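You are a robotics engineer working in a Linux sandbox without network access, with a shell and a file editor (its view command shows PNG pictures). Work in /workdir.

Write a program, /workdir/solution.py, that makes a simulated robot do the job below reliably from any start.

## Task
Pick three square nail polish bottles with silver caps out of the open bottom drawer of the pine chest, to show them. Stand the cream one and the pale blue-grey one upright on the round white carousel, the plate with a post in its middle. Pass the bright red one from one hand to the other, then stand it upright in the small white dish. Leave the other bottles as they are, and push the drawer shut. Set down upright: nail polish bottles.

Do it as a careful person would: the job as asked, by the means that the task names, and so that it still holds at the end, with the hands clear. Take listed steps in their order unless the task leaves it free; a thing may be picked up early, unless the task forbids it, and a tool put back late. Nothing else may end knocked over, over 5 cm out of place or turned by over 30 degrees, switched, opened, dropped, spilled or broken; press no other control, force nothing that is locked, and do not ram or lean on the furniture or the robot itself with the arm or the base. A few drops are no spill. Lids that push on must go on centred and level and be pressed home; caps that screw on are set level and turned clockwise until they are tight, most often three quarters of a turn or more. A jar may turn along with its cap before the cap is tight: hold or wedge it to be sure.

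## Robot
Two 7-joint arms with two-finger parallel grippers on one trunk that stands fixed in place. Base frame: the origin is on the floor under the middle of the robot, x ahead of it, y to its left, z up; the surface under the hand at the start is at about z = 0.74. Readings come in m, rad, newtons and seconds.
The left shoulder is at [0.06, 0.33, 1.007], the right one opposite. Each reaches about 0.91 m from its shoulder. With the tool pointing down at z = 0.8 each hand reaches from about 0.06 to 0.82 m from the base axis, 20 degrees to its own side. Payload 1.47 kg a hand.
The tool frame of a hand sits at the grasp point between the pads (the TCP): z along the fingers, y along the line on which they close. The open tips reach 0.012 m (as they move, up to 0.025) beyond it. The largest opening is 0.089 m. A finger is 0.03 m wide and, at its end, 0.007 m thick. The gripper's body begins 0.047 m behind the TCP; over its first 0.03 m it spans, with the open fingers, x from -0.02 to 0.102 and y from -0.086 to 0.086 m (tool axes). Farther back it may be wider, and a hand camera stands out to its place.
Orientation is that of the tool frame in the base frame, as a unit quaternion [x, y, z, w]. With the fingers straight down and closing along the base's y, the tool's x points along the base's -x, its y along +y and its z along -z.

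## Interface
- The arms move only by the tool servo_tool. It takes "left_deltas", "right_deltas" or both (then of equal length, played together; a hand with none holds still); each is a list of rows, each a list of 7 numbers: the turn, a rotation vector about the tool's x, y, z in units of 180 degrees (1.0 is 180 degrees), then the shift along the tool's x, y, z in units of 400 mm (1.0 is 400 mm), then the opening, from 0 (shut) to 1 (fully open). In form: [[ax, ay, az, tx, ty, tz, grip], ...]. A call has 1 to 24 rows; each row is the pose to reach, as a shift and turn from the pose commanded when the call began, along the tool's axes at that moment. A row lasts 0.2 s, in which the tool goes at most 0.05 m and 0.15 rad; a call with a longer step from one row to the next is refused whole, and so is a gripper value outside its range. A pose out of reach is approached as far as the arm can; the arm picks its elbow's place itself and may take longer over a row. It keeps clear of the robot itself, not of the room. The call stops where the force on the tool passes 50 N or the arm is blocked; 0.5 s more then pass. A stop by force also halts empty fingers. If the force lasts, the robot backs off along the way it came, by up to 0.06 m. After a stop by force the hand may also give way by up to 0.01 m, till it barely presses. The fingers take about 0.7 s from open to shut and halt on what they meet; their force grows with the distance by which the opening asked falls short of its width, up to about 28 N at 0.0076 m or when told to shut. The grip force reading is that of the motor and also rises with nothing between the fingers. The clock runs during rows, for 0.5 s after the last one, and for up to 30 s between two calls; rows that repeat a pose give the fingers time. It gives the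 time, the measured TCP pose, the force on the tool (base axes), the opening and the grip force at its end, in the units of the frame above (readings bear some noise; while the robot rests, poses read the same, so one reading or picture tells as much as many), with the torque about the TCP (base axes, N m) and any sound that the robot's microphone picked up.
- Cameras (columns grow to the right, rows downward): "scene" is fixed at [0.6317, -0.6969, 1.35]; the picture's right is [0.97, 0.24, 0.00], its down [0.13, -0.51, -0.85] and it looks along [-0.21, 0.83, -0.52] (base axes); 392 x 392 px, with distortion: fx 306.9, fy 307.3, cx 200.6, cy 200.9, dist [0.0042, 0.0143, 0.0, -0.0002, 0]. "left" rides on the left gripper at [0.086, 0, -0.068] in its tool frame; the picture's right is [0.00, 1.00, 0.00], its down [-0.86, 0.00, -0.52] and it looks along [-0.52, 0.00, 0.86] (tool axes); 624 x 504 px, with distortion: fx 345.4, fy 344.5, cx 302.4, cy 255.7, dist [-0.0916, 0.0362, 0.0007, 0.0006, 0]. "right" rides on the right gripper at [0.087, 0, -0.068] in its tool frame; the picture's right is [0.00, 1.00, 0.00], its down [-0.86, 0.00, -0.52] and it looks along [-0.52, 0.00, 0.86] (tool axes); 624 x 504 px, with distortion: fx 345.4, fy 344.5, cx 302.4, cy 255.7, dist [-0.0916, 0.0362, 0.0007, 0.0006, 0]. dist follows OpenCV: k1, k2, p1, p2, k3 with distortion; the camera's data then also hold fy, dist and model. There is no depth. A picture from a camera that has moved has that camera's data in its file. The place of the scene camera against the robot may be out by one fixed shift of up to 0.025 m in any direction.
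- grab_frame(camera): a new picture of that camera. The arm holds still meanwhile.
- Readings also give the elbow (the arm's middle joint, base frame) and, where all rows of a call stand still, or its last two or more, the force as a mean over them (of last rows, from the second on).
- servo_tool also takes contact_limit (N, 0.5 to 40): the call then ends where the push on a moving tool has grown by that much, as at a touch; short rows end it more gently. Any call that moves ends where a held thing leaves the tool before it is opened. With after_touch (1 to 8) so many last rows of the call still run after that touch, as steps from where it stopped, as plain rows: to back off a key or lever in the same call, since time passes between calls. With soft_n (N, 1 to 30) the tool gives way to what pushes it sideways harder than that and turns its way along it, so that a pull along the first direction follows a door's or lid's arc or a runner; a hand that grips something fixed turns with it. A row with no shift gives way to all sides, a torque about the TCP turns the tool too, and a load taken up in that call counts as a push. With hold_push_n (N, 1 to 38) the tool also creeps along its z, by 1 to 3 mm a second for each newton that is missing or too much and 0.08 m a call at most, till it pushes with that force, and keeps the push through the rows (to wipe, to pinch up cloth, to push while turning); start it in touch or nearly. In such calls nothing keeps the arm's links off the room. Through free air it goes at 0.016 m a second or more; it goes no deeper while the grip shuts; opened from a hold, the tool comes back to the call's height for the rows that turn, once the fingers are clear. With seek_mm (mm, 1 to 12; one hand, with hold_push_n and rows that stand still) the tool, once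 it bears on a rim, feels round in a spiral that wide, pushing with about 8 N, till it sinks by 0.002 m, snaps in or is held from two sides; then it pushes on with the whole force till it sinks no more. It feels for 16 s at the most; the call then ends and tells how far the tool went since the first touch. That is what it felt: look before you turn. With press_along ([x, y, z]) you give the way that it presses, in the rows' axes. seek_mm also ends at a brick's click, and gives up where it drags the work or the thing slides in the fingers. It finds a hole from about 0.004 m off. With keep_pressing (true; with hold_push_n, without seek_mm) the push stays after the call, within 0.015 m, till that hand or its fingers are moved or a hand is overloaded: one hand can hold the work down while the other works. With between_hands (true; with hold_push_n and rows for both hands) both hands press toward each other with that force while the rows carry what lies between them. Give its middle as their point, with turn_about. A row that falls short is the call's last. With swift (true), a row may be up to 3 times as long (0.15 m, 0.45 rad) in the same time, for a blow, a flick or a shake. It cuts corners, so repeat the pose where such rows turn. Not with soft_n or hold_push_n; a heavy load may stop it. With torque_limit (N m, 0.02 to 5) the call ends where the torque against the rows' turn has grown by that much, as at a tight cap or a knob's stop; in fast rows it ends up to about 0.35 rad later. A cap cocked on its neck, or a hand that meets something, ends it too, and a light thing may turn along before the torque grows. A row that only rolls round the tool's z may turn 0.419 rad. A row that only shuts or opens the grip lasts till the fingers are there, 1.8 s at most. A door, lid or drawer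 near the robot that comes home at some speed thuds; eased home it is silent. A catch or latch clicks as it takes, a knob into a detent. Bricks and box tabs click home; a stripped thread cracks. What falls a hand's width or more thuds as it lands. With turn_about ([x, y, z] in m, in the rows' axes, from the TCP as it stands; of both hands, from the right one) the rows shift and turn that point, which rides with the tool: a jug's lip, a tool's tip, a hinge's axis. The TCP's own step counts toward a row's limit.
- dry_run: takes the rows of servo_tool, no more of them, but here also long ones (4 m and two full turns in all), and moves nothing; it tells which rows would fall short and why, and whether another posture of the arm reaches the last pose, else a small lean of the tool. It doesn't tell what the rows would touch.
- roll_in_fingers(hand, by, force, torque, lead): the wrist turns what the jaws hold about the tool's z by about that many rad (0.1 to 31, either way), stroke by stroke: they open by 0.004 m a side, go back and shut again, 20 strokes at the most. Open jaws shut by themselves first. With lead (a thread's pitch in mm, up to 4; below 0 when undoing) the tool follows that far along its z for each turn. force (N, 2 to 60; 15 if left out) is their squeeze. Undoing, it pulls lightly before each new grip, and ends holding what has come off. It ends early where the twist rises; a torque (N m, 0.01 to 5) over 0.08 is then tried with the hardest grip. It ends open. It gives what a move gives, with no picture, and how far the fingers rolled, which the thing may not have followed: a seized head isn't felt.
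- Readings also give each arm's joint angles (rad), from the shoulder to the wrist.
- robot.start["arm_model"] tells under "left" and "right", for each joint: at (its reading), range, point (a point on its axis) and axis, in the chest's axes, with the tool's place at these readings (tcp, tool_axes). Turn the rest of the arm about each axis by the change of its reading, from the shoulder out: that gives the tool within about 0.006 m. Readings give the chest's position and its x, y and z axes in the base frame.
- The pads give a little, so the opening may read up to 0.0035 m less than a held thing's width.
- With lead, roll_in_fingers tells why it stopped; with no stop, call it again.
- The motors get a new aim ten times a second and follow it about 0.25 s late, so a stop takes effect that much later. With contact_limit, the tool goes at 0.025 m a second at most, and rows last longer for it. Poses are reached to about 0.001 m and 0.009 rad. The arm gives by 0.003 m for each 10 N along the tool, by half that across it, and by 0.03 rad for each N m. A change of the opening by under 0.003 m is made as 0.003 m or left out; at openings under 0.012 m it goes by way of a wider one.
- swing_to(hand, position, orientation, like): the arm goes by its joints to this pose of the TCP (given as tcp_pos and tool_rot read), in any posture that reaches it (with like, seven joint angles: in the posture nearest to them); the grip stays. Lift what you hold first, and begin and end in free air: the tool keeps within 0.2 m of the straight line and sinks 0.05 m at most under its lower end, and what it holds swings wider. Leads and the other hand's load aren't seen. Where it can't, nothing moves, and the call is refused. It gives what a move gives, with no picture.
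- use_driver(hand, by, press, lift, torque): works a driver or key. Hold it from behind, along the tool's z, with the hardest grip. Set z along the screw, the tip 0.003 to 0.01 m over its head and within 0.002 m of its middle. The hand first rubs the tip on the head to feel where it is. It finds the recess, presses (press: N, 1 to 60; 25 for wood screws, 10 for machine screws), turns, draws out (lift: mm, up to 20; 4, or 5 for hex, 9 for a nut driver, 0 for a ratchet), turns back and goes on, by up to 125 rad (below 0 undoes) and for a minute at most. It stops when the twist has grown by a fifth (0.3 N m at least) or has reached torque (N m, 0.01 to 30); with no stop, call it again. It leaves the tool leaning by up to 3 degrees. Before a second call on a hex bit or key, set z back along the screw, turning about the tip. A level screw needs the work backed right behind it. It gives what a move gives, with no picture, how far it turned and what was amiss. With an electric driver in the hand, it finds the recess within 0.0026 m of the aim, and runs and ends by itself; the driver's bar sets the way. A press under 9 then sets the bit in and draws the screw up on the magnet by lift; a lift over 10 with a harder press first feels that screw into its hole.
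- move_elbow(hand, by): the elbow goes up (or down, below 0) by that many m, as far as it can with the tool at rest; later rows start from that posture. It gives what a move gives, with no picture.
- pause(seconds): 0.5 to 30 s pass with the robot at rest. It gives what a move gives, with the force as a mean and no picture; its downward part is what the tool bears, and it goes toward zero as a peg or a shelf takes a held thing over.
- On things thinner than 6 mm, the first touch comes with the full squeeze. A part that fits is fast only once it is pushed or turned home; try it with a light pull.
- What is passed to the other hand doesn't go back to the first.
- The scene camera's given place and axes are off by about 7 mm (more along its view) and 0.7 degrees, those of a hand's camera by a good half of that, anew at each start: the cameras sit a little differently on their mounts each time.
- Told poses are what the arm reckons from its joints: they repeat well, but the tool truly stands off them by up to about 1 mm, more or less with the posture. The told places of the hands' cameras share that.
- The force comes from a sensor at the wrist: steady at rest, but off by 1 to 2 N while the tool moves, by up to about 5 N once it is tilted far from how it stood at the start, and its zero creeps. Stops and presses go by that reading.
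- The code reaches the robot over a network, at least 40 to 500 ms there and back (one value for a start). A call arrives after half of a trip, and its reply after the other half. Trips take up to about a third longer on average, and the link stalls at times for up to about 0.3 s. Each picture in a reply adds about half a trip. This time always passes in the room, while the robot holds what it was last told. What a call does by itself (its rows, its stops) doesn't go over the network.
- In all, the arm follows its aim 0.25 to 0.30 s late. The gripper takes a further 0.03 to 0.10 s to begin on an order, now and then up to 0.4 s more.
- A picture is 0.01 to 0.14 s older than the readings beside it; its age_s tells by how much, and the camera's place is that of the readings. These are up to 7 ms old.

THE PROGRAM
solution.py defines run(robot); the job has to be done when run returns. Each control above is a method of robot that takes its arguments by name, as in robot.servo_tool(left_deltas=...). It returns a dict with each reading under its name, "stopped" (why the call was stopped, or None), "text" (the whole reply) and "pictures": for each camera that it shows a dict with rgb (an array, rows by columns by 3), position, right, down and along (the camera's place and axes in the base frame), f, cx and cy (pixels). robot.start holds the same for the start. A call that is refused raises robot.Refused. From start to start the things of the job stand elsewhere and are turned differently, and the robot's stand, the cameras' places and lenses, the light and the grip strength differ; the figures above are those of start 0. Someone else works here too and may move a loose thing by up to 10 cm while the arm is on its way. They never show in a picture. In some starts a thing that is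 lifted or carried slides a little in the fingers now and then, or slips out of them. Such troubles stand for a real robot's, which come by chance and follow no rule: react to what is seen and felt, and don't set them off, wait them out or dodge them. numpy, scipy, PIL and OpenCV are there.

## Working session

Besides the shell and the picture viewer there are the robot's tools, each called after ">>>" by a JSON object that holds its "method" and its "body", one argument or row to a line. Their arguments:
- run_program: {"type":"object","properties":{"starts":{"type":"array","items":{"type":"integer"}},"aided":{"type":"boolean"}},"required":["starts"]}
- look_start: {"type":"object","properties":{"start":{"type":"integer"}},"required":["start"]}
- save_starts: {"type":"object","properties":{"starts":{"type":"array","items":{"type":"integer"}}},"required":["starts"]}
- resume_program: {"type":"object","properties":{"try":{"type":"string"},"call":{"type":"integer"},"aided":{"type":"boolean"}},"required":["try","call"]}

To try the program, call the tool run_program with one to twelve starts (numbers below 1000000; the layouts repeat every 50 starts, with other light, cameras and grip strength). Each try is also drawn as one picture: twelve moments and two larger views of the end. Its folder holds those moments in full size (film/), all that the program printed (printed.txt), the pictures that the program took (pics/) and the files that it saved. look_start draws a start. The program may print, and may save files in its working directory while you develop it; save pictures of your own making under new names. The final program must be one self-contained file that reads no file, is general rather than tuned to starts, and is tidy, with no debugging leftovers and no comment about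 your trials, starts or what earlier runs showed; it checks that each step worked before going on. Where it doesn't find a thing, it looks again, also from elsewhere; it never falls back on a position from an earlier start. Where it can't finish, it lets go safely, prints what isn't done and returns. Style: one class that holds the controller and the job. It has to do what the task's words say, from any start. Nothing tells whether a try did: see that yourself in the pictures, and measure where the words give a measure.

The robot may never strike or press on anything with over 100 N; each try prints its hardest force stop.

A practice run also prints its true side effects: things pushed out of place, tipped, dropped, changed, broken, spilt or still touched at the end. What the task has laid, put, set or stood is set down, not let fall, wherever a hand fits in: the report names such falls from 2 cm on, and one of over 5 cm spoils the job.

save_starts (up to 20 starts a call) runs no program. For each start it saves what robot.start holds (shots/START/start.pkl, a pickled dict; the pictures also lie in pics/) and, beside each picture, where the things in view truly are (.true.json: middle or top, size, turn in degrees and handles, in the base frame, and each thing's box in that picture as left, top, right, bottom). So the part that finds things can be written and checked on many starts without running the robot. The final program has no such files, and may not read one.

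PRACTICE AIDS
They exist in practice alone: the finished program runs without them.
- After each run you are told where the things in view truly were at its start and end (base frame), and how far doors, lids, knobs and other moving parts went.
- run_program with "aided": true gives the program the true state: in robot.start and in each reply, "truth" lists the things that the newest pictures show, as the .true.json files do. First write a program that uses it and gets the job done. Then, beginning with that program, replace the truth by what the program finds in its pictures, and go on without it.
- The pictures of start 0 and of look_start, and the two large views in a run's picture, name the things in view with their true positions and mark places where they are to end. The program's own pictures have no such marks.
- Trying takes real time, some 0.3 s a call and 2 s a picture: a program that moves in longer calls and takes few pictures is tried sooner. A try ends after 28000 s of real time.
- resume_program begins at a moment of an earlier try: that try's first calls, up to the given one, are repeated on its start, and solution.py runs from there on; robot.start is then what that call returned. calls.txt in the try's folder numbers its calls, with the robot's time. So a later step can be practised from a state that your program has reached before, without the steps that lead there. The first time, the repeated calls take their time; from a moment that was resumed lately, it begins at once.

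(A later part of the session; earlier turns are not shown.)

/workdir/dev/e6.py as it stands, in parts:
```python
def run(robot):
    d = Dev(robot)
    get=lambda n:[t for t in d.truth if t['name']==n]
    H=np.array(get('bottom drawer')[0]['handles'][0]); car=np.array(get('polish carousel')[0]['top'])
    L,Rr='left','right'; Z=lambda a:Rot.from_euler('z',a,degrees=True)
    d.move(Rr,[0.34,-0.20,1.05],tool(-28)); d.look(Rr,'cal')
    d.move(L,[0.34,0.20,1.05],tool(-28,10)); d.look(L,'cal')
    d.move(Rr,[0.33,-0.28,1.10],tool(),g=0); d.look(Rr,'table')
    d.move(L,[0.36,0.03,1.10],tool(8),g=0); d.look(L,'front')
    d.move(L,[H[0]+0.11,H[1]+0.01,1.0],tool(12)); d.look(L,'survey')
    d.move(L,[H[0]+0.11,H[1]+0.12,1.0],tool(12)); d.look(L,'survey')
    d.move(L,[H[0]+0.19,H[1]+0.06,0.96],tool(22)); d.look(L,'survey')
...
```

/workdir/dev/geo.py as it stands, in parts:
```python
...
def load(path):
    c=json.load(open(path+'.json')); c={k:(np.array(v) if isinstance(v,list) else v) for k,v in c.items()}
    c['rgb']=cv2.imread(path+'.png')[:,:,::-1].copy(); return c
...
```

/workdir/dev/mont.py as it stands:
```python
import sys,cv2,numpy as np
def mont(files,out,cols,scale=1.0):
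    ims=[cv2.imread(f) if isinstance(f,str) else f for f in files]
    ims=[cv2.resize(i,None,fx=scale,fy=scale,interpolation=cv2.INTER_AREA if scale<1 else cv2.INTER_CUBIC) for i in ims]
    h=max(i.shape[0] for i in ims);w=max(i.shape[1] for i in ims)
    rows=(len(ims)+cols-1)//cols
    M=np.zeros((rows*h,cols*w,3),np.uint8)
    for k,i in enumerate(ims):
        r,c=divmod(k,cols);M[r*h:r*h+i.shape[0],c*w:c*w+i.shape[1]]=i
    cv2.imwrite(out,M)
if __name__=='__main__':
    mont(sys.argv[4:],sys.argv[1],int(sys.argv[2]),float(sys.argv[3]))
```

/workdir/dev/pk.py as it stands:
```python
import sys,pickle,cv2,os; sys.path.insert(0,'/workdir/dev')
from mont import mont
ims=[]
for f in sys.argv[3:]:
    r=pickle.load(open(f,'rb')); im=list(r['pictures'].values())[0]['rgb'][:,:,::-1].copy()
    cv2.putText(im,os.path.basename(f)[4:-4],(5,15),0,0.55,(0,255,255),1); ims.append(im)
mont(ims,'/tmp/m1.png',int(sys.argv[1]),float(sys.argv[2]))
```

```bash
cd /workdir; python3 - <<'E'
import pickle,numpy as np
for s in range(20):
    st=pickle.load(open(f'shots/{s}/start.pkl','rb'))
    print(s,np.round(st['left_joint angles'],2),np.round(st['left_tcp_pos'],2),np.round(st['right_joint angles'],2),np.round(st['right_tcp_pos'],2))
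E
for s in 8 9 11 12 13 15 16 17; do sed -n '1,2p' runs/008_start$s/log.txt | sed 's/err.*w 0/ /' | tr '\n' ' '; echo; done
python3 dev/pk.py 4 0.75 runs/008_start{8,11,16,17}/look0[124]*.pkl
```

```text
0 [ 0.83 -0.4  -0.21  1.96 -0.08  1.57 -2.51] [0.36 0.14 1.13] [ 0.98 -0.35 -0.3   1.91 -0.1   1.57 -2.46] [ 0.37 -0.13  1.13]
1 [ 1.15 -0.81 -0.42  2.06 -0.31  1.83 -2.38] [0.3  0.25 1.16] [ 0.64 -0.15  0.06  1.84  0.01  1.45 -2.44] [ 0.39 -0.05  1.09]
2 [ 1.08 -0.58 -0.42  2.1  -0.22  1.58 -2.42] [0.35 0.18 1.11] [ 0.79 -0.15 -0.27  1.93 -0.04  1.36 -2.62] [ 0.45 -0.13  1.06]
3 [ 0.53 -0.43 -0.2   2.12 -0.08  1.45 -2.78] [0.4  0.23 1.08] [ 0.74 -0.24 -0.08  1.95 -0.02  1.44 -2.47] [ 0.38 -0.08  1.09]
4 [ 1.11 -0.52 -0.43  2.01 -0.2   1.61 -2.41] [0.35 0.17 1.13] [ 0.99 -0.42 -0.34  1.94 -0.13  1.6  -2.46] [ 0.36 -0.15  1.13]
5 [ 1.16 -0.72 -0.44  2.06 -0.29  1.75 -2.38] [0.32 0.22 1.14] [ 0.64 -0.14  0.06  1.76  0.01  1.52 -2.44] [ 0.39 -0.05  1.12]
6 [ 0.83 -0.52 -0.45  2.21 -0.22  1.42 -2.67] [0.39 0.24 1.06] [ 0.93 -0.32 -0.26  2.05 -0.09  1.41 -2.45] [ 0.38 -0.11  1.07]
7 [ 0.84 -0.53 -0.26  2.02 -0.13  1.63 -2.53] [0.34 0.19 1.14] [ 1.06 -0.43 -0.38  1.96 -0.16  1.59 -2.43] [ 0.36 -0.14  1.13]
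8 [ 1.66 -0.61 -0.9   1.88 -0.46  1.66 -2.33] [0.42 0.19 1.12] [ 1.   -0.37 -0.33  1.94 -0.12  1.56 -2.44] [ 0.37 -0.13  1.12]
9 [ 1.58 -0.76 -0.89  2.12 -0.56  1.57 -2.28] [0.41 0.22 1.06] [ 0.94 -0.33 -0.28  2.02 -0.09  1.44 -2.45] [ 0.38 -0.11  1.08]
10 [ 1.43 -0.95 -0.65  2.01 -0.55  1.91 -2.33] [0.35 0.3  1.14] [ 0.84 -0.29 -0.18  2.05 -0.05  1.38 -2.46] [ 0.38 -0.1   1.07]
11 [ 1.13 -0.76 -0.58  2.03 -0.39  1.77 -2.54] [0.36 0.29 1.14] [ 0.63 -0.18  0.06  1.89  0.01  1.42 -2.46] [ 0.39 -0.06  1.08]
12 [ 0.82 -0.63 -0.46  2.22 -0.26  1.5  -2.68] [0.37 0.27 1.07] [ 0.75 -0.25 -0.1   1.77 -0.03  1.62 -2.49] [ 0.38 -0.1   1.15]
13 [ 1.11 -0.6  -0.43  2.07 -0.24  1.62 -2.41] [0.34 0.19 1.12] [ 1.45 -0.38 -0.86  2.   -0.29  1.41 -2.46] [ 0.43 -0.16  1.06]
14 [ 0.91 -0.77 -0.5   2.18 -0.34  1.66 -2.64] [0.35 0.3  1.11] [ 0.41  0.1   0.25  1.51 -0.02  1.53 -2.48] [ 0.46 -0.03  1.11]
15 [ 1.04 -0.49 -0.74  2.   -0.32  1.52 -2.76] [0.44 0.3  1.09] [ 0.75 -0.22 -0.09  1.73 -0.02  1.63 -2.48] [ 0.38 -0.09  1.15]
16 [-0.95 -0.56  0.73  2.13  0.36  1.46  2.79] [0.43 0.33 1.06] [ 0.83 -0.27 -0.16  1.86 -0.04  1.54 -2.47] [ 0.38 -0.1   1.12]
17 [ 1.45 -0.85 -0.75  2.09 -0.55  1.72 -2.33] [0.38 0.26 1.1 ] [ 0.8  -0.26 -0.14  1.99 -0.04  1.41 -2.46] [ 0.38 -0.09  1.08]
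18 [ 1.14 -0.68 -0.6   2.01 -0.36  1.7  -2.54] [0.37 0.27 1.13] [ 0.64 -0.15  0.07  1.92  0.01  1.36 -2.44] [ 0.39 -0.04  1.06]
19 [ 0.78 -0.47 -0.2   1.96 -0.09  1.65 -2.55] [0.35 0.17 1.15] [ 0.7  -0.2  -0.04  1.72 -0.01  1.62 -2.48] [ 0.38 -0.08  1.15]
  2.1 right [ 0.34 -0.2   1.05]  .0888 0.0 [0.944, -0.223, -0.567, 1.988, 0.073, 1.794, -2.731] []   4.6 left [0.34 0.2  1.05]  .0888 0.1 [1.662, -0.634, -1.077, 2.025, -0.162, 1.763, -2.21] [] 
  2.1 right [ 0.34 -0.2   1.05]  .0888 0.1 [0.864, -0.216, -0.499, 1.991, 0.087, 1.792, -2.745] []   5.0 left [0.34 0.2  1.05]  .0888 0.0 [1.682, -0.654, -1.082, 2.023, -0.178, 1.77, -2.185] [] 
  2.1 right [ 0.34 -0.2   1.05]  .0889 0.1 [0.496, -0.188, -0.168, 1.988, 0.129, 1.801, -2.805] []   4.3 left [0.34 0.2  1.05]  .0889 0.1 [1.265, -0.358, -0.85, 2.026, 0.03, 1.745, -2.47] [] 
  2.0 right [ 0.34 -0.2   1.05]  .0888 0.0 [0.651, -0.199, -0.305, 1.988, 0.11, 1.799, -2.777] []   4.1 left [0.34 0.2  1.05]  .0888 0.0 [0.894, -0.257, -0.553, 2.021, 0.119, 1.759, -2.581] [] 
  2.0 right [ 0.34 -0.2   1.05]  .0888 0.1 [1.452, -0.377, -0.967, 1.995, -0.047, 1.785, -2.559] []   4.1 left [0.34 0.2  1.05]  .0888 0.0 [1.117, -0.309, -0.738, 2.026, 0.07, 1.747, -2.527] [] 
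  2.1 right [ 0.34 -0.2   1.05]  .0889 0.3 [0.639, -0.199, -0.297, 1.993, 0.115, 1.796, -2.78] []   4.9 left [0.34 0.2  1.05]  .0889 0.0 [1.107, -0.302, -0.731, 2.025, 0.077, 1.752, -2.527] [] 
  2.1 right [ 0.34 -0.2   1.05]  .0887 0.0 [0.726, -0.206, -0.374, 1.993, 0.101, 1.794, -2.77] []   4.6 left [0.34 0.2  1.05]  .0887 0.1 [-1.278, -0.768, 1.094, 1.96, 0.593, 2.073, 2.988] [] 
  2.0 right [ 0.34 -0.2   1.05]  .0889 0.0 [0.7, -0.201, -0.349, 1.99, 0.108, 1.794, -2.772] []   4.4 left [0.34 0.2  1.05]  .0889 0.0 [1.646, -0.602, -1.075, 2.018, -0.145, 1.768, -2.232] [] 
```

View /tmp/m1.png

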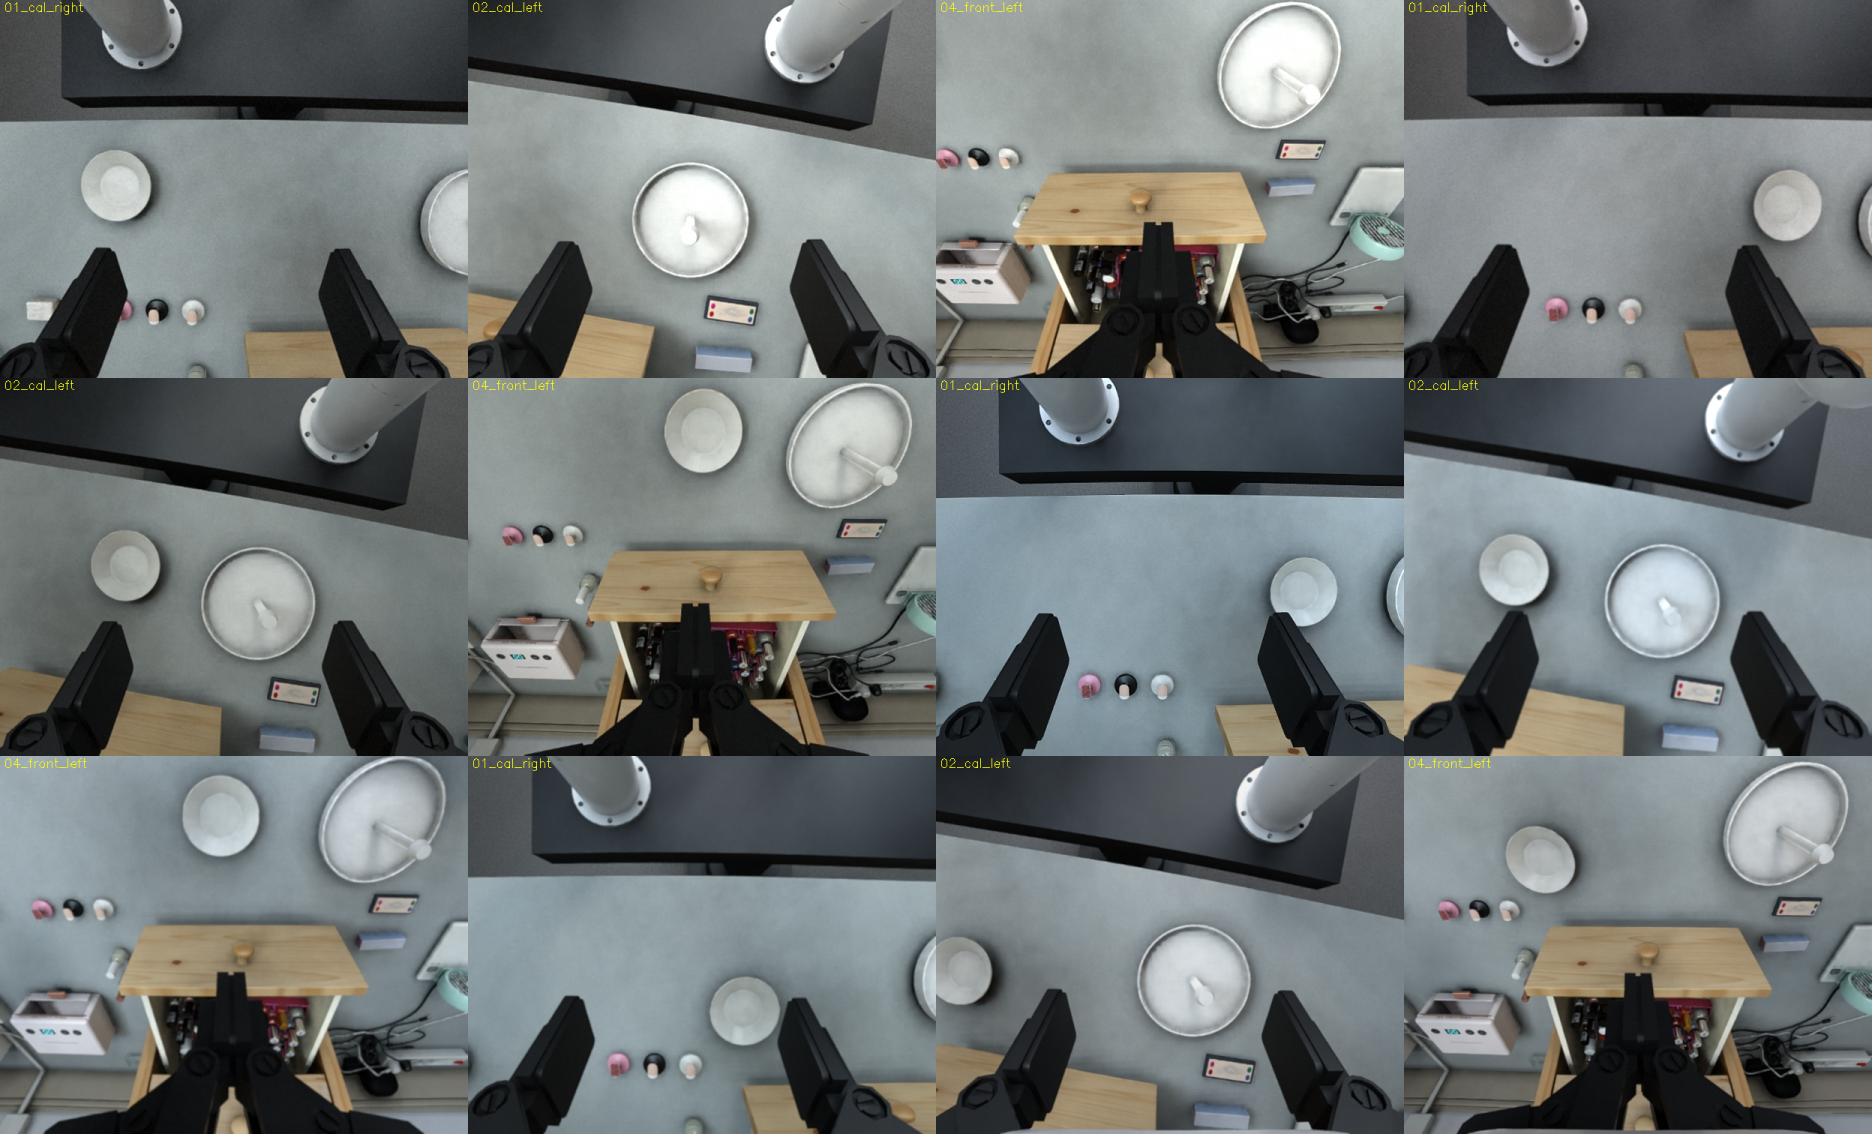

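```bash
cd /workdir; python3 - <<'E'
import pickle,numpy as np,glob,cv2,sys
sys.path.insert(0,'dev')
from mont import mont
from scipy.spatial.transform import Rotation as Rot
def mount(st,c,h):
    R=Rot.from_quat(st[h+'_tool_rot']); Rc=Rot.from_matrix(np.array([c['right'],c['down'],c['along']]).T)
    return np.r_[R.inv().apply(np.array(c['position'])-st[h+'_tcp_pos'])*1000,np.degrees((R.inv()*Rc*Rot.from_matrix([[0,-0.8572,-0.515],[1,0,0],[0,-0.515,0.8572]]).inv()).as_rotvec())]
for s in(8,9,11,16):
    st=pickle.load(open(f'shots/{s}/start.pkl','rb'))
    for h in('left','right'):
        A=[]
        for f in sorted(glob.glob(f'runs/008_start{s}/look*{h}.pkl')):
            r=pickle.load(open(f,'rb')); A.append(mount(r['st'],r['pictures'][h],h))
        print(s,h,'start',np.round(mount(st,st['pictures'][h],h),2),'mean',np.round(np.mean(A,0),2),'sd',np.round(np.std(A,0),2))
print({k:v for k,v in r['pictures'][h].items() if k!='rgb'})
ims=[]
for s,f in((8,'01_cal_right'),(11,'02_cal_left'),(16,'02_cal_left')):
    r=pickle.load(open(f'runs/008_start{s}/look{f}.pkl','rb')); im=list(r['pictures'].values())[0]['rgb'][:,:,::-1]
    im=(255*(im/255)**0.6).astype(np.uint8)
    ims+=[im[300:420,80:190],im[300:420,410:520]]
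mont(ims,'/tmp/m1.png',6,2.8)
E
```

```text
8 left start [ 8.54e+01 -1.00e-01 -6.74e+01 -7.00e-02 -1.40e-01 -3.00e-02] mean [ 8.592e+01 -2.400e-01 -6.706e+01 -1.200e-01 -1.600e-01 -4.000e-02] sd [0.28 0.41 0.29 0.06 0.05 0.06]
8 right start [ 8.623e+01  3.000e-02 -6.765e+01 -2.000e-02 -1.400e-01 -1.100e-01] mean [ 8.642e+01  3.000e-02 -6.789e+01  3.000e-02 -7.000e-02 -5.000e-02] sd [0.25 0.18 0.23 0.07 0.08 0.04]
9 left start [ 8.62e+01 -1.20e+00 -6.68e+01  1.10e-01 -8.00e-02 -1.00e-02] mean [ 8.664e+01 -9.500e-01 -6.703e+01  1.000e-01 -1.200e-01 -4.000e-02] sd [0.36 0.35 0.27 0.08 0.07 0.05]
9 right start [ 8.697e+01 -1.000e-01 -6.757e+01  1.200e-01 -7.000e-02  3.000e-02] mean [ 8.659e+01 -1.700e-01 -6.766e+01  3.000e-02 -2.000e-01  2.000e-02] sd [0.18 0.15 0.16 0.06 0.09 0.05]
11 left start [ 8.764e+01  5.600e-01 -6.752e+01  1.500e-01 -1.800e-01  3.000e-02] mean [ 8.728e+01  6.800e-01 -6.759e+01  1.100e-01 -1.100e-01  1.000e-02] sd [0.34 0.31 0.28 0.05 0.06 0.04]
11 right start [ 8.66e+01  3.00e-01 -6.78e+01  1.00e-01 -1.20e-01  7.00e-02] mean [ 8.658e+01  1.300e-01 -6.779e+01  3.000e-02 -1.900e-01  8.000e-02] sd [0.26 0.28 0.3  0.07 0.06 0.06]
16 left start [ 8.74e+01  1.90e-01 -6.72e+01 -6.00e-02 -2.10e-01 -7.00e-02] mean [ 8.755e+01  1.600e-01 -6.761e+01 -1.000e-02 -1.800e-01  1.000e-02] sd [0.28 0.37 0.31 0.07 0.08 0.05]
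16 right start [ 8.646e+01  0.000e+00 -6.797e+01 -3.000e-02 -1.300e-01 -1.000e-02] mean [ 8.670e+01 -7.000e-02 -6.767e+01  1.000e-02 -1.800e-01 -3.000e-02] sd [0.13 0.24 0.21 0.05 0.04 0.06]
{'position': array([ 0.3657, -0.0443,  0.9219]), 'right': array([0.9847, 0.1741, 0.0033]), 'down': array([ 0.1605, -0.9002, -0.4049]), 'along': array([-0.0676,  0.3991, -0.9144]), 'f': 345.4, 'cx': 302.4, 'cy': 255.7, 'fy': 344.5, 'dist': array([-0.0916,  0.0362,  0.0007,  0.0006,  0.    ]), 'model': 'radial', 'age_s': 0.049}
```

View /tmp/m1.png

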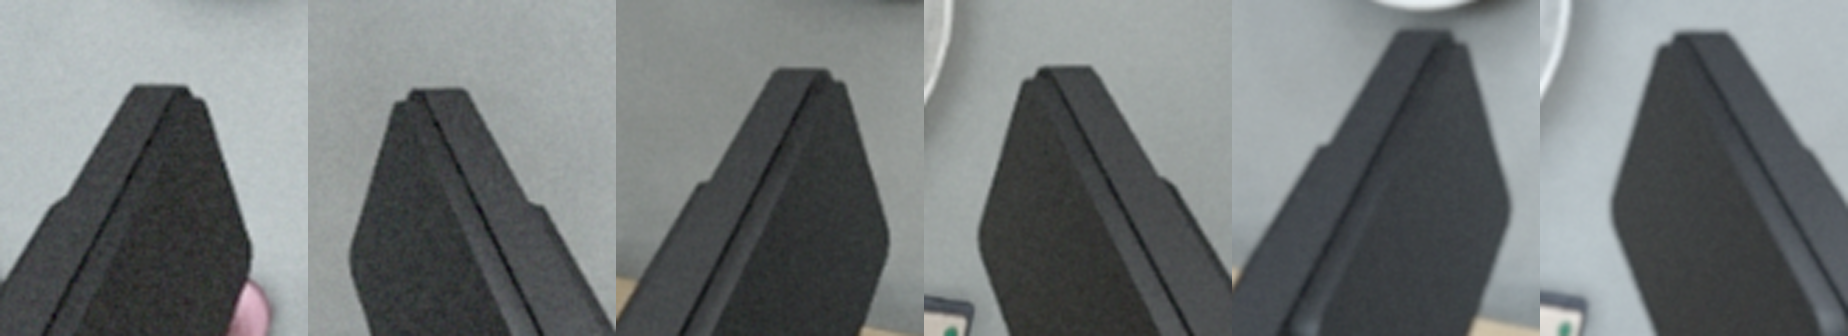

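```bash
cd /workdir; cat > dev/see.py <<'E'
from types import SimpleNamespace as Bag
import cv2
import numpy as np
from scipy.optimize import least_squares
from scipy.spatial.transform import Rotation as Rot

class See:
    OUTLINE = np.array([[[15, 7, 1], [15, 7, 9]], [[15, 6, 12], [15, 3, 12]],
                        [[10, 0, 11.5], [-10, 0, 11.5]], [[-14.5, 0, 7], [-14.5, 0, -6]]]) / 1000

    @staticmethod
    def frame(position, rotation):
        pose = np.eye(4)
        pose[:3, :3], pose[:3, 3] = rotation.as_matrix(), position
        return pose

    @classmethod
    def twist(cls, motion):
        return cls.frame(motion[:3], Rot.from_rotvec(motion[3:]))

    @staticmethod
    def carry(pose, points):
        return np.asarray(points) @ pose[:3, :3].T + pose[:3, 3]

    @classmethod
    def camera_pose(cls, picture):
        axes = np.array([picture['right'], picture['down'], picture['along']]).T
        return cls.frame(picture['position'], Rot.from_matrix(axes))

    def view_of(self, hand, picture):
        tool = self.camera_pose(picture) @ np.linalg.inv(self.told_mount[hand])
        rgb = np.asarray(picture['rgb'], np.float32)
        return Bag(rgb=rgb, grey=np.log(rgb.mean(2) + 12), lens=picture, tool=tool, eye=tool @ self.mount[hand])

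    @staticmethod
    def pixels(lens, local):
        """Pixels of points given in the camera's axes."""
        depth = np.maximum(local[..., 2], 1e-3)
        x, y = np.clip(local[..., 0] / depth, -2, 2), np.clip(local[..., 1] / depth, -2, 2)
        k1, k2, p1, p2, k3 = lens['dist']
        r2 = x * x + y * y
        gain = 1 + r2 * (k1 + r2 * (k2 + r2 * k3))
        u = x * gain + 2 * p1 * x * y + p2 * (r2 + 2 * x * x)
        v = y * gain + 2 * p2 * x * y + p1 * (r2 + 2 * y * y)
        return np.stack([lens['f'] * u + lens['cx'], lens['fy'] * v + lens['cy']], -1)

    def project(self, view, points):
        return self.pixels(view.lens, self.carry(np.linalg.inv(view.eye), points))

    @staticmethod
    def sample(image, pixels):
        """Picture values at a two-dimensional array of pixels; NaN outside the picture."""
        return cv2.remap(image, pixels.astype(np.float32), None, cv2.INTER_LINEAR, borderValue=[np.nan] * 4)

    def edges(self, image, pixels, normals, reach):
        """Along each normal: how far off the steepest rise in brightness lies, and how steep it is."""
        steps = np.arange(-reach, reach + 0.01, 0.25)
        at = pixels[:, None] + normals[:, None] * steps[:, None]
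        rise = np.nan_to_num(self.sample(image, at + normals[:, None]) - self.sample(image, at - normals[:, None]))
        peak = rise.max(1, keepdims=True)
        near = np.abs(steps - steps[rise.argmax(1), None]) <= 2
        weight = np.maximum(rise - 0.6 * peak, 1e-9) * near
        return weight @ steps / weight.sum(1), peak[:, 0]

    def fit_mount(self, hand, view, width):
        along = np.linspace(0, 1, 8)[:, None, None]
        start, end = self.OUTLINE[:, 0] + [0, width / 2, 0], self.OUTLINE[:, 1] + [0, width / 2, 0]
        one = np.stack([start + (end - start) * (along + d) for d in (0, 0.01)]).reshape(2, -1, 3)
        outline = np.concatenate([one, one * [1, -1, 1]], 1)
        local, ahead = self.carry(np.linalg.inv(self.told_mount[hand]), outline)
        tangent = self.pixels(view.lens, ahead) - self.pixels(view.lens, local)
        normals = tangent[:, ::-1] * [1, -1] * -np.sign(outline[0, :, 1:2])
        normals /= np.linalg.norm(normals, axis=1, keepdims=True)
        shifts = np.mgrid[-12:13, -12:13, -18:19:2].reshape(3, -1).T / 1000
        at = self.pixels(view.lens, local + shifts[:, None])
        soft = cv2.GaussianBlur(view.grey, (0, 0), 2)
        contrast = np.nan_to_num(self.sample(soft, at + 3 * normals) - self.sample(soft, at - 3 * normals))
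        motion = np.r_[shifts[contrast.mean(1).argmax()], 0, 0, 0]
        bright = cv2.GaussianBlur(view.rgb.mean(2), (0, 0), 0.7)
        for reach in (5, 3):
            at = self.pixels(view.lens, self.carry(self.twist(motion), local))
            seen = at + normals * self.edges(bright, at, normals, reach)[0][:, None]
            def misfit(m):
                off = ((self.pixels(view.lens, self.carry(self.twist(m), local)) - seen) * normals).sum(1)
                return np.r_[off, m[3:] / 0.005]
            fit = least_squares(misfit, motion, loss='soft_l1', f_scale=0.5, x_scale=0.001)
            motion = fit.x
        self.dbg = motion, fit.fun[:-3], seen
        self.mount[hand] = self.told_mount[hand] @ np.linalg.inv(self.twist(motion))
        return np.median(np.abs(fit.fun[:-3])) < 0.6
E
cat > dev/data.py <<'E'
import pickle,glob,re,sys,numpy as np
sys.path.insert(0,'/workdir/dev')
from scipy.spatial.transform import Rotation as Rot
np.set_printoptions(suppress=True,linewidth=200,precision=2)
def open_run(cls,d):
    j=cls.__new__(cls); L=[]
    for f in sorted(glob.glob(d+'/look*.pkl')):
        m=re.search(r'look\d+_(.*)_(\w+)\.pkl',f); r=pickle.load(open(f,'rb'))
        if m[2]!='scene': L.append((m[1],m[2],r))
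    j.told_mount={}; 
    for h in('left','right'):
        A=[np.linalg.inv(j.frame(r['st'][h+'_tcp_pos'],Rot.from_quat(r['st'][h+'_tool_rot'])))@j.camera_pose(r['pictures'][h]) for n,hh,r in L if hh==h]
        j.told_mount[h]=j.frame(np.mean(A,0)[:3,3],Rot.from_matrix(np.mean(A,0)[:3,:3]))
    j.mount=dict(j.told_mount)
    return j,L
def calibrated(cls,d):
    j,L=open_run(cls,d)
    for n,h,r in L:
        if n=='cal': j.fit_mount(h,j.view_of(h,r['pictures'][h]),0.0887)
    V=[]
    for n,h,r in L:
        v=j.view_of(h,r['pictures'][h]); v.name,v.hand,v.truth,v.st=n,h,r.get('truth'),r['st']; V.append(v)
    return j,V
E
python3 - <<'E'
import sys; sys.path.insert(0,'dev')
from data import *; from see import *; import time
R=[]
for d in sorted(glob.glob('runs/008_*')):
    j,L=open_run(See,d)
    for n,h,r in L:
        if n=='cal':
            t=time.time(); ok=j.fit_mount(h,j.view_of(h,r['pictures'][h]),0.0887); m,f,seen=j.dbg
            e=f.reshape(2,8,4).mean(1); R.append(e)
            print(d[-7:],h[0],ok,m[:3]*1000,np.degrees(m[3:]),'res %.2f'%np.median(abs(f)),e.ravel(),'%.1f'%(time.time()-t))
print(np.mean(R,0),np.std(R,0))
E
```

```text
start11 r True [-1.85  1.55 -5.49] [0.41 0.03 0.15] res 0.57 [-0.9   0.46 -0.87 -0.13 -1.09  0.38 -1.16 -0.12] 0.1
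start11 l True [ 0.62  0.57 -0.71] [ 0.23 -0.04 -0.2 ] res 0.51 [-1.33  0.34 -0.92 -0.17 -1.08  0.46 -0.82 -0.17] 0.1
start12 r False [-0.46  1.82  2.92] [ 0.19 -0.03 -0.34] res 0.63 [-1.11  0.32 -0.82 -0.16 -1.09  0.49 -0.86 -0.16] 0.1
start12 l False [3.05 3.04 2.47] [0.23 0.03 0.34] res 0.74 [-1.28  0.54 -1.02 -0.13 -0.91  0.34 -0.89 -0.12] 0.1
start13 r True [1.83 1.95 0.91] [0.19 0.04 0.14] res 0.60 [-0.91  0.45 -0.88 -0.11 -0.9   0.38 -1.06 -0.12] 0.1
start13 l True [-5.28 -2.23  0.44] [0.24 0.01 0.1 ] res 0.57 [-1.41  0.43 -0.72 -0.22 -1.45  0.36 -0.9  -0.19] 0.1
start15 r False [ 5.12 -2.64 -1.26] [ 0.28 -0.01 -0.29] res 0.63 [-1.28  0.34 -0.91 -0.16 -1.1   0.48 -0.83 -0.18] 0.1
start15 l True [2.82 1.06 1.87] [ 0.21 -0.02 -0.02] res 0.50 [-1.57  0.38 -0.86 -0.19 -1.24  0.38 -0.73 -0.2 ] 0.1
start16 r True [-0.04 -2.08 -0.16] [ 0.22 -0.04 -0.26] res 0.48 [-1.58  0.34 -0.82 -0.21 -1.43  0.44 -0.79 -0.22] 0.1
start16 l False [ 1.84 -3.92 -2.61] [ 0.21 -0.    0.1 ] res 0.60 [-1.    0.48 -1.07 -0.11 -0.7   0.35 -0.85 -0.09] 0.1
start17 r True [-4.28  0.89  3.26] [0.15 0.02 0.38] res 0.59 [-0.77  0.47 -0.79 -0.09 -0.75  0.36 -1.12 -0.05] 0.1
start17 l True [ 3.7  -2.88  1.63] [0.19 0.   0.39] res 0.54 [-1.41  0.49 -0.91 -0.16 -0.78  0.32 -0.78 -0.14] 0.1
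_start8 r False [-1.86  3.33 -2.22] [0.31 0.02 0.11] res 0.69 [-1.17  0.46 -0.86 -0.16 -1.36  0.36 -0.97 -0.21] 0.1
_start8 l True [-2.03 -0.39 -5.3 ] [ 0.35 -0.05 -0.43] res 0.50 [-1.54  0.37 -1.15 -0.18 -1.21  0.45 -0.85 -0.19] 0.1
_start9 r True [ 1.5   2.97 -7.46] [ 0.75 -0.03 -0.23] res 0.54 [-1.6   0.35 -0.96 -0.21 -1.66  0.45 -0.83 -0.24] 0.1
_start9 l True [ 2.3  -3.47  8.92] [ 0.15 -0.02 -0.08] res 0.44 [-1.43  0.35 -0.74 -0.2  -1.    0.37 -0.61 -0.21] 0.1
[[-1.27  0.41 -0.89 -0.16]
 [-1.11  0.4  -0.88 -0.16]] [[0.26 0.07 0.11 0.04]
 [0.26 0.05 0.14 0.05]]
```

```bash
cd /workdir; python3 - <<'E'
s=open('dev/see.py').read()
s=s.replace("""[[[15, 7, 1], [15, 7, 9]], [[15, 6, 12], [15, 3, 12]],
                        [[10, 0, 11.5], [-10, 0, 11.5]], [[-14.5, 0, 7], [-14.5, 0, -6]]]""","""[[[14.6, 6.8, 1], [14.6, 6.8, 9]], [[15, 6, 12], [15, 3, 12]],
                        [[10, 0.2, 11.1], [-10, 0.2, 11.1]], [[-14.2, 0, 7], [-14.2, 0, -6]]]""")
s+='''
    def flatten(self, view, image, centre, half, step):
        """The picture laid onto a level square around a point: rows run along x, columns along y."""
        count = round(half / step)
        x, y = np.mgrid[-count:count + 1, -count:count + 1] * step
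        grid = np.stack([x, y, np.zeros_like(x)], -1) + centre
        return self.sample(image, self.project(view, grid)), grid

    def discs(self, view, centre, half, radius, soft, least):
        """Bright level discs of this radius near a point, the best first, as (middle, score)."""
        cells = 16
        flat, grid = self.flatten(view, cv2.GaussianBlur(view.grey, (0, 0), 0.8), centre, half + radius * 1.1, radius / cells)
        slope = np.nan_to_num(np.gradient(flat))
        slope /= np.hypot(*slope) + soft
        offset = np.mgrid[-cells - 2:cells + 3, -cells - 2:cells + 3]
        distance = np.hypot(*offset)
        ring = np.exp(-((distance - cells) / 0.8) ** 2)
        score = sum(cv2.filter2D(s, -1, -o / cells * ring / ring.sum()) for s, o in zip(slope, offset))
        peaks = (score > least) & (score == cv2.dilate(score, np.ones((2 * cells + 1,) * 2)))
        return sorted(zip(grid[peaks], score[peaks]), key=lambda disc: -disc[1])
'''
open('dev/see.py','w').write(s)
E
python3 - <<'E'
import sys; sys.path.insert(0,'dev')
from data import *; from see import *; import time
from mont import mont
ims=[]
for d in ['runs/008_start16','runs/008_start9']:
    j,V=calibrated(See,d); H=np.array([t for t in V[0].truth if t['name']=='bottom drawer'][0]['handles'][0])
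    print(j.dbg[1].reshape(2,8,4).mean(1))
    for v in [v for v in V if v.name in('survey','hover')][:6]:
        c=np.array([H[0]+0.2,H[1]+0.07,0.876]); f,g=j.flatten(v,v.rgb,c,0.13,0.0005)
        f=np.nan_to_num(255*(f/255)**0.7).astype(np.uint8)[:,:,::-1].copy()
        for p,sc in j.discs(v,c,0.12,0.0093,0.03,0.25):
            u=((p-g[0,0])[:2]/0.0005)[::-1].astype(int); cv2.circle(f,tuple(map(int,u)),19,(0,255,0),1); cv2.putText(f,'%d'%(sc*100),(int(u[0])+12,int(u[1])-12),0,0.5,(0,255,255),2)
        ims.append(f)
mont(ims,'/tmp/m1.png',4,0.92)
E
```

```text
[[-1.46  0.67 -2.24 -0.14]
 [-0.04 -0.42  0.58 -2.39]]
[[-2.76  0.44 -1.2  -0.14]
 [-2.59  0.48 -1.05 -0.16]]
```

View /tmp/m1.png

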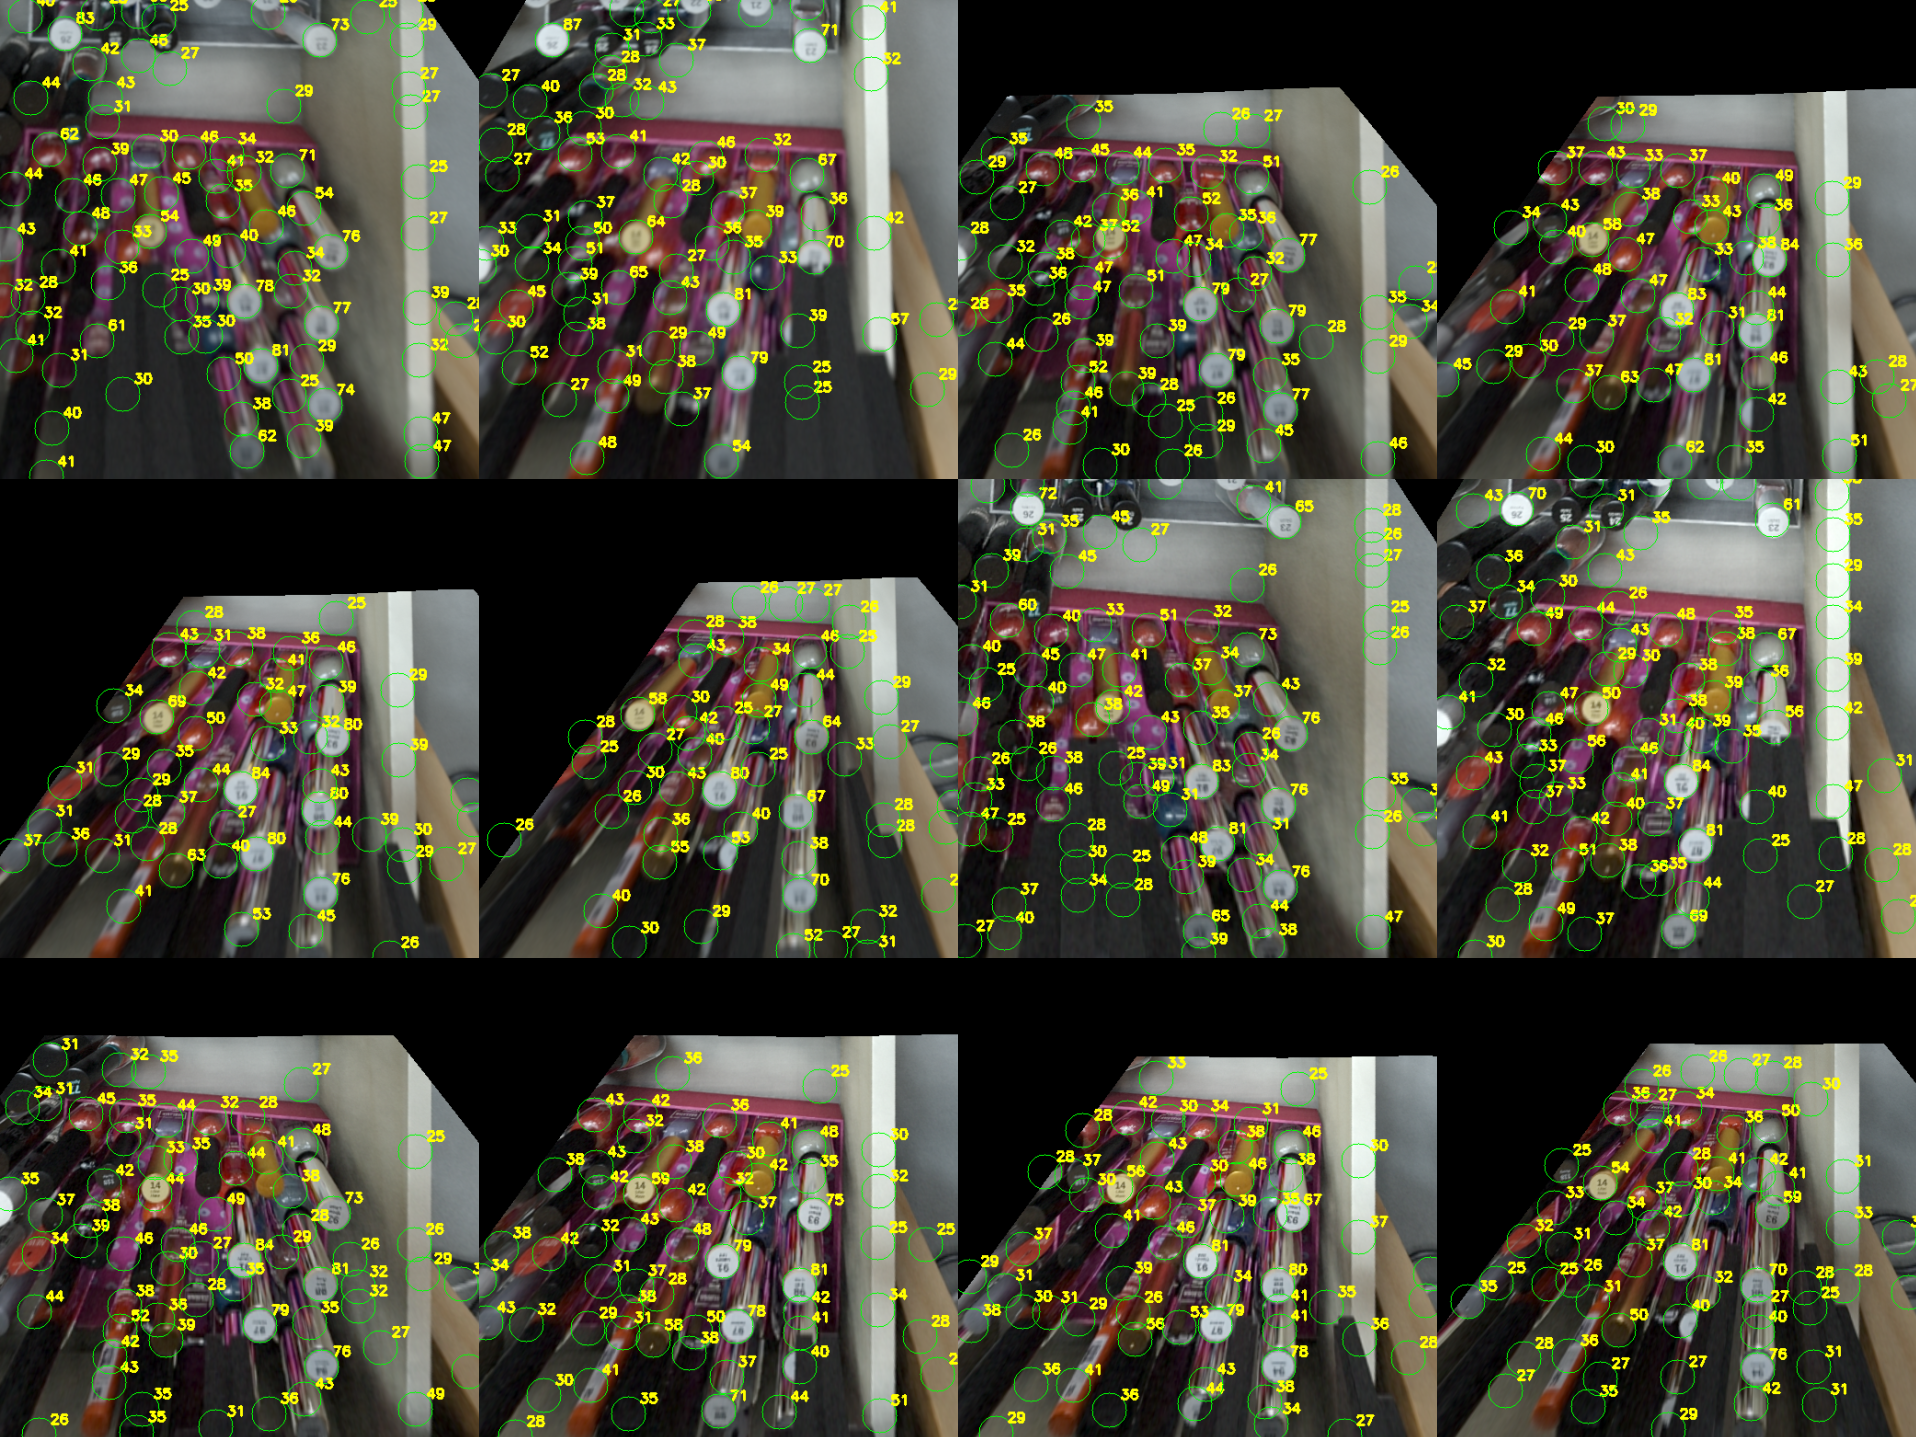

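```bash
cd /workdir; python3 - <<'E'
s=open('dev/see.py').read()
s=s.replace("""[[[14.6, 6.8, 1], [14.6, 6.8, 9]], [[15, 6, 12], [15, 3, 12]],
                        [[10, 0.2, 11.1], [-10, 0.2, 11.1]], [[-14.2, 0, 7], [-14.2, 0, -6]]]""","""[[[15, 7.4, 1], [15, 7.4, 9]], [[15, 6, 11.9], [15, 3, 11.9]],
                        [[10, -0.1, 11.8], [-10, -0.1, 11.8]], [[-14.5, 0, 7], [-14.5, 0, -6]]]""")
s+='''
    def centre_disc(self, view, centre, radius, reach):
        """Moves a level circle onto the edge of the bright disc that lies about there."""
        angle = np.linspace(0, 2 * np.pi, 48, endpoint=False)
        spokes = np.c_[np.cos(angle), np.sin(angle), 0 * angle]
        image = cv2.GaussianBlur(np.sqrt(view.rgb.mean(2)), (0, 0), 0.7)
        centre = np.array(centre)
        for _ in range(3):
            rim = centre + radius * spokes
            at = self.project(view, rim)
            tangent = np.roll(at, 1, 0) - np.roll(at, -1, 0)
            normals = tangent[:, ::-1] * [1, -1] / np.linalg.norm(tangent, axis=1, keepdims=True)
            normals *= np.sign(((at.mean(0) - at) * normals).sum(1, keepdims=True))
            off, rise = self.edges(image, at, normals, reach)
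            weight = np.clip(rise / np.percentile(rise, 60), 0, 1)
            gain = np.array([((self.project(view, rim + d) - at) * normals).sum(1) for d in np.eye(3)[:2] * 1e-4]).T / 1e-4
            fit = least_squares(lambda d: weight * (gain @ d - off), [0, 0], loss='cauchy', f_scale=0.7, x_scale=0.001)
            centre[:2] += fit.x
        self.dbg = off, weight, (gain*spokes[:,:2]).sum(1)
        return centre

    @staticmethod
    def crossing(eyes, points):
        """The point nearest to the lines of sight from the eyes through the points."""
        rays = np.array(points) - eyes
        rays /= np.linalg.norm(rays, axis=1, keepdims=True)
        across = np.eye(3) - rays[:, :, None] * rays[:, None]
        best = np.linalg.solve(across.sum(0), np.einsum('nij,nj->i', across, eyes))
        return best, np.linalg.norm(np.einsum('nij,nj->ni', across, best - eyes), axis=1).max()
'''
open('dev/see.py','w').write(s)
E
cat > /tmp/t.py <<'E'
import sys; sys.path.insert(0,'dev')
from data import *; from see import *; import time
rad=float(sys.argv[1]); E=[];HV=[];RR=[];F=[]
for d in sorted(glob.glob('runs/008_*')):
    j,V=calibrated(See,d); F.append(j.dbg[1].reshape(2,8,4).mean((0,1)))
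    B=[np.array([*t['centre'][:2],t['foot_top_z'][1]+0.0225]) for t in V[0].truth if t['name']=='nail polish bottle'][:3]
    S=[v for v in V if v.name=='survey']; Hv=[v for v in V if v.name=='hover']
    o=d[-7:]
    for i,b in enumerate(B):
        vs=[S[0],S[2],S[3]]; ps=[]
        for v in vs:
            p=j.discs(v,b,0.004,rad,0.03,0.25); p=min(p,key=lambda q:np.linalg.norm(q[0]-b))[0]
            ps.append(j.centre_disc(v,p,rad,2.5)); off,w,g=j.dbg; RR.append(np.sum(w*off/g)/w.sum())
        X,miss=j.crossing(np.array([v.eye[:3,3] for v in vs]),ps); E.append((X-b)*1000)
        hv=[]
        for v in Hv[2*i:2*i+2]:
            p=j.discs(v,X,0.004,rad,0.03,0.25); p=min(p,key=lambda q:np.linalg.norm(q[0]-X))[0]
            hv+=list((j.centre_disc(v,p,rad,3)-X)[:2]*1000)
        HV.append(hv)
        o+=' | %s %.1f %s'%(np.round((X-b)*1000,1),miss*1000,np.round(hv,1))
    print(o)
print('err',np.mean(E,0),np.std(E,0),'hover',np.mean(HV,0),np.std(HV,0),'radius off',np.mean(RR)*1000,'outline',np.mean(F,0))
E
python3 /tmp/t.py 0.0093; python3 /tmp/t.py 0.0097 | tail -1
```

```text
start11 | [-0.6  0.1 -2.1] 0.2 [-0.2  0.  -0.7  0.1] | [ 0.1 -0.1 -0.8] 0.3 [-0.6  0.4 -0.8  0.1] | [-0.5 -0.2 -0.7] 0.4 [-0.  -0.1  0.2  0.4]
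start12 | [ 1.7  1.8 -4.1] 0.3 [-0.1 -0.7 -0.8 -0.2] | [ 2.2  1.6 -2.6] 0.3 [ 1.4 -0.5  2.9 -0.2] | [ 1.6  0.8 -2.4] 0.4 [ 2.  -0.   1.8 -0. ]
start13 | [ 0.1  0.6 -3.1] 0.1 [ 0.2 -0.4  0.3 -0.2] | [ 1.3  0.5 -2.3] 0.2 [ 0.3 -0.4  1.9 -0. ] | [ 0.3 -0.  -1.8] 0.2 [ 0.4 -0.2  1.5  0.1]
start15 | [ 0.7  1.3 -2.9] 0.2 [ 0.4 -0.1  0.7 -0.1] | [ 1.2  0.9 -1.4] 0.1 [0.5 0.1 0.2 0.2] | [ 0.6  0.7 -1.2] 0.2 [ 0.6 -0.3  1.5  0.2]
start16 | [ 1.3 -0.3 -3.1] 0.4 [ 0.5  0.1  0.6 -0.1] | [ 1.1 -0.7 -0.9] 0.4 [0.7 0.3 0.9 0.2] | [ 0.9 -0.1 -1.2] 0.4 [1.  0.1 1.3 0.3]
start17 | [ 1.5 -0.3 -2.6] 0.4 [-0.1  0.3  0.1  0.2] | [ 1.2 -0.6 -0.4] 0.2 [-0.5  0.7 -0.1  0.3] | [ 0.6  0.  -0.3] 0.4 [0.1 0.6 0.1 0.5]
_start8 | [ 2.2  0.5 -2.7] 0.6 [-0.1  0.1  0.1 -0.1] | [ 2.7  0.1 -1. ] 0.4 [-0.2  0.4  0.6  0.5] | [ 1.8 -0.4 -0.7] 0.7 [-0.2  0.4  0.4  0.5]
_start9 | [ 0.7  0.4 -2.7] 0.3 [ 0.5 -0.3  1.2 -0.2] | [ 1.2  0.3 -1.4] 0.3 [ 0.7  0.3  1.  -0. ] | [ 0.5 -0.3 -1.1] 0.3 [0.8 0.1 1.7 0.4]
err [ 1.02  0.27 -1.81] [0.79 0.66 0.99] hover [0.33 0.05 0.7  0.11] [0.59 0.34 0.91 0.23] radius off -0.13436716035173965 outline [-0.21  0.09 -0.13 -0.11]
err [ 1.88  0.73 -2.6 ] [1.36 0.66 0.88] hover [ 0.27 -0.07  0.95 -0.37] [0.63 0.37 0.93 0.28] radius off -0.37060448740819046 outline [-0.21  0.09 -0.13 -0.11]
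```

```bash
cd /workdir; python3 /tmp/t.py 0.0091 | tail -1; python3 - <<'E'
import sys; sys.path.insert(0,'dev')
from data import *; from see import *; import time
from mont import mont
caps=dict(cream=(716,124,874),blue=(752,116,876),red=(739,75,876),cob=(773,83,876),mauve=(796,117,876),teal=(819,74,876),c23=(602,125,869),c21=(575,94,869),c26=(595,-21,869))
ims=[]
for d in ['runs/008_start9']:
    j,V=calibrated(See,d); H=np.array([t for t in V[0].truth if t['name']=='bottom drawer'][0]['handles'][0])-[.505,.002,.87]
    vs=[v for v in V if v.name in('survey','hover')]
    for v in [vs[0],vs[2],vs[3],vs[6],vs[8]]:
      for k,c in caps.items():
        c=np.array(c)/1000+H; e=v.eye[:3,3]-c; e[2]=0; e/=np.linalg.norm(e); s=np.cross([0,0,1],e)
        z,u=np.mgrid[15:-85:-0.4,-30:30:0.4]/1000
        f=j.sample(v.rgb,j.project(v,c+z[...,None]*[0,0,1]+u[...,None]*s))
        f=np.nan_to_num(255*(f/255)**0.7).astype(np.uint8)[:,:,::-1].copy()
        for zz in range(0,80,10): f[int((15+zz)/0.4),:6]=(0,255,255)
        cv2.putText(f,k,(8,12),0,0.45,(0,255,255),1); ims.append(f)
mont(ims,'/tmp/m1.png',9,1.0)
E
```

```text
err [ 0.75  0.13 -1.52] [0.81 0.67 1.05] hover [ 0.37  0.11  0.09 -0.01] [0.57 0.35 2.6  0.91] radius off 0.02203040745905794 outline [-0.21  0.09 -0.13 -0.11]
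```

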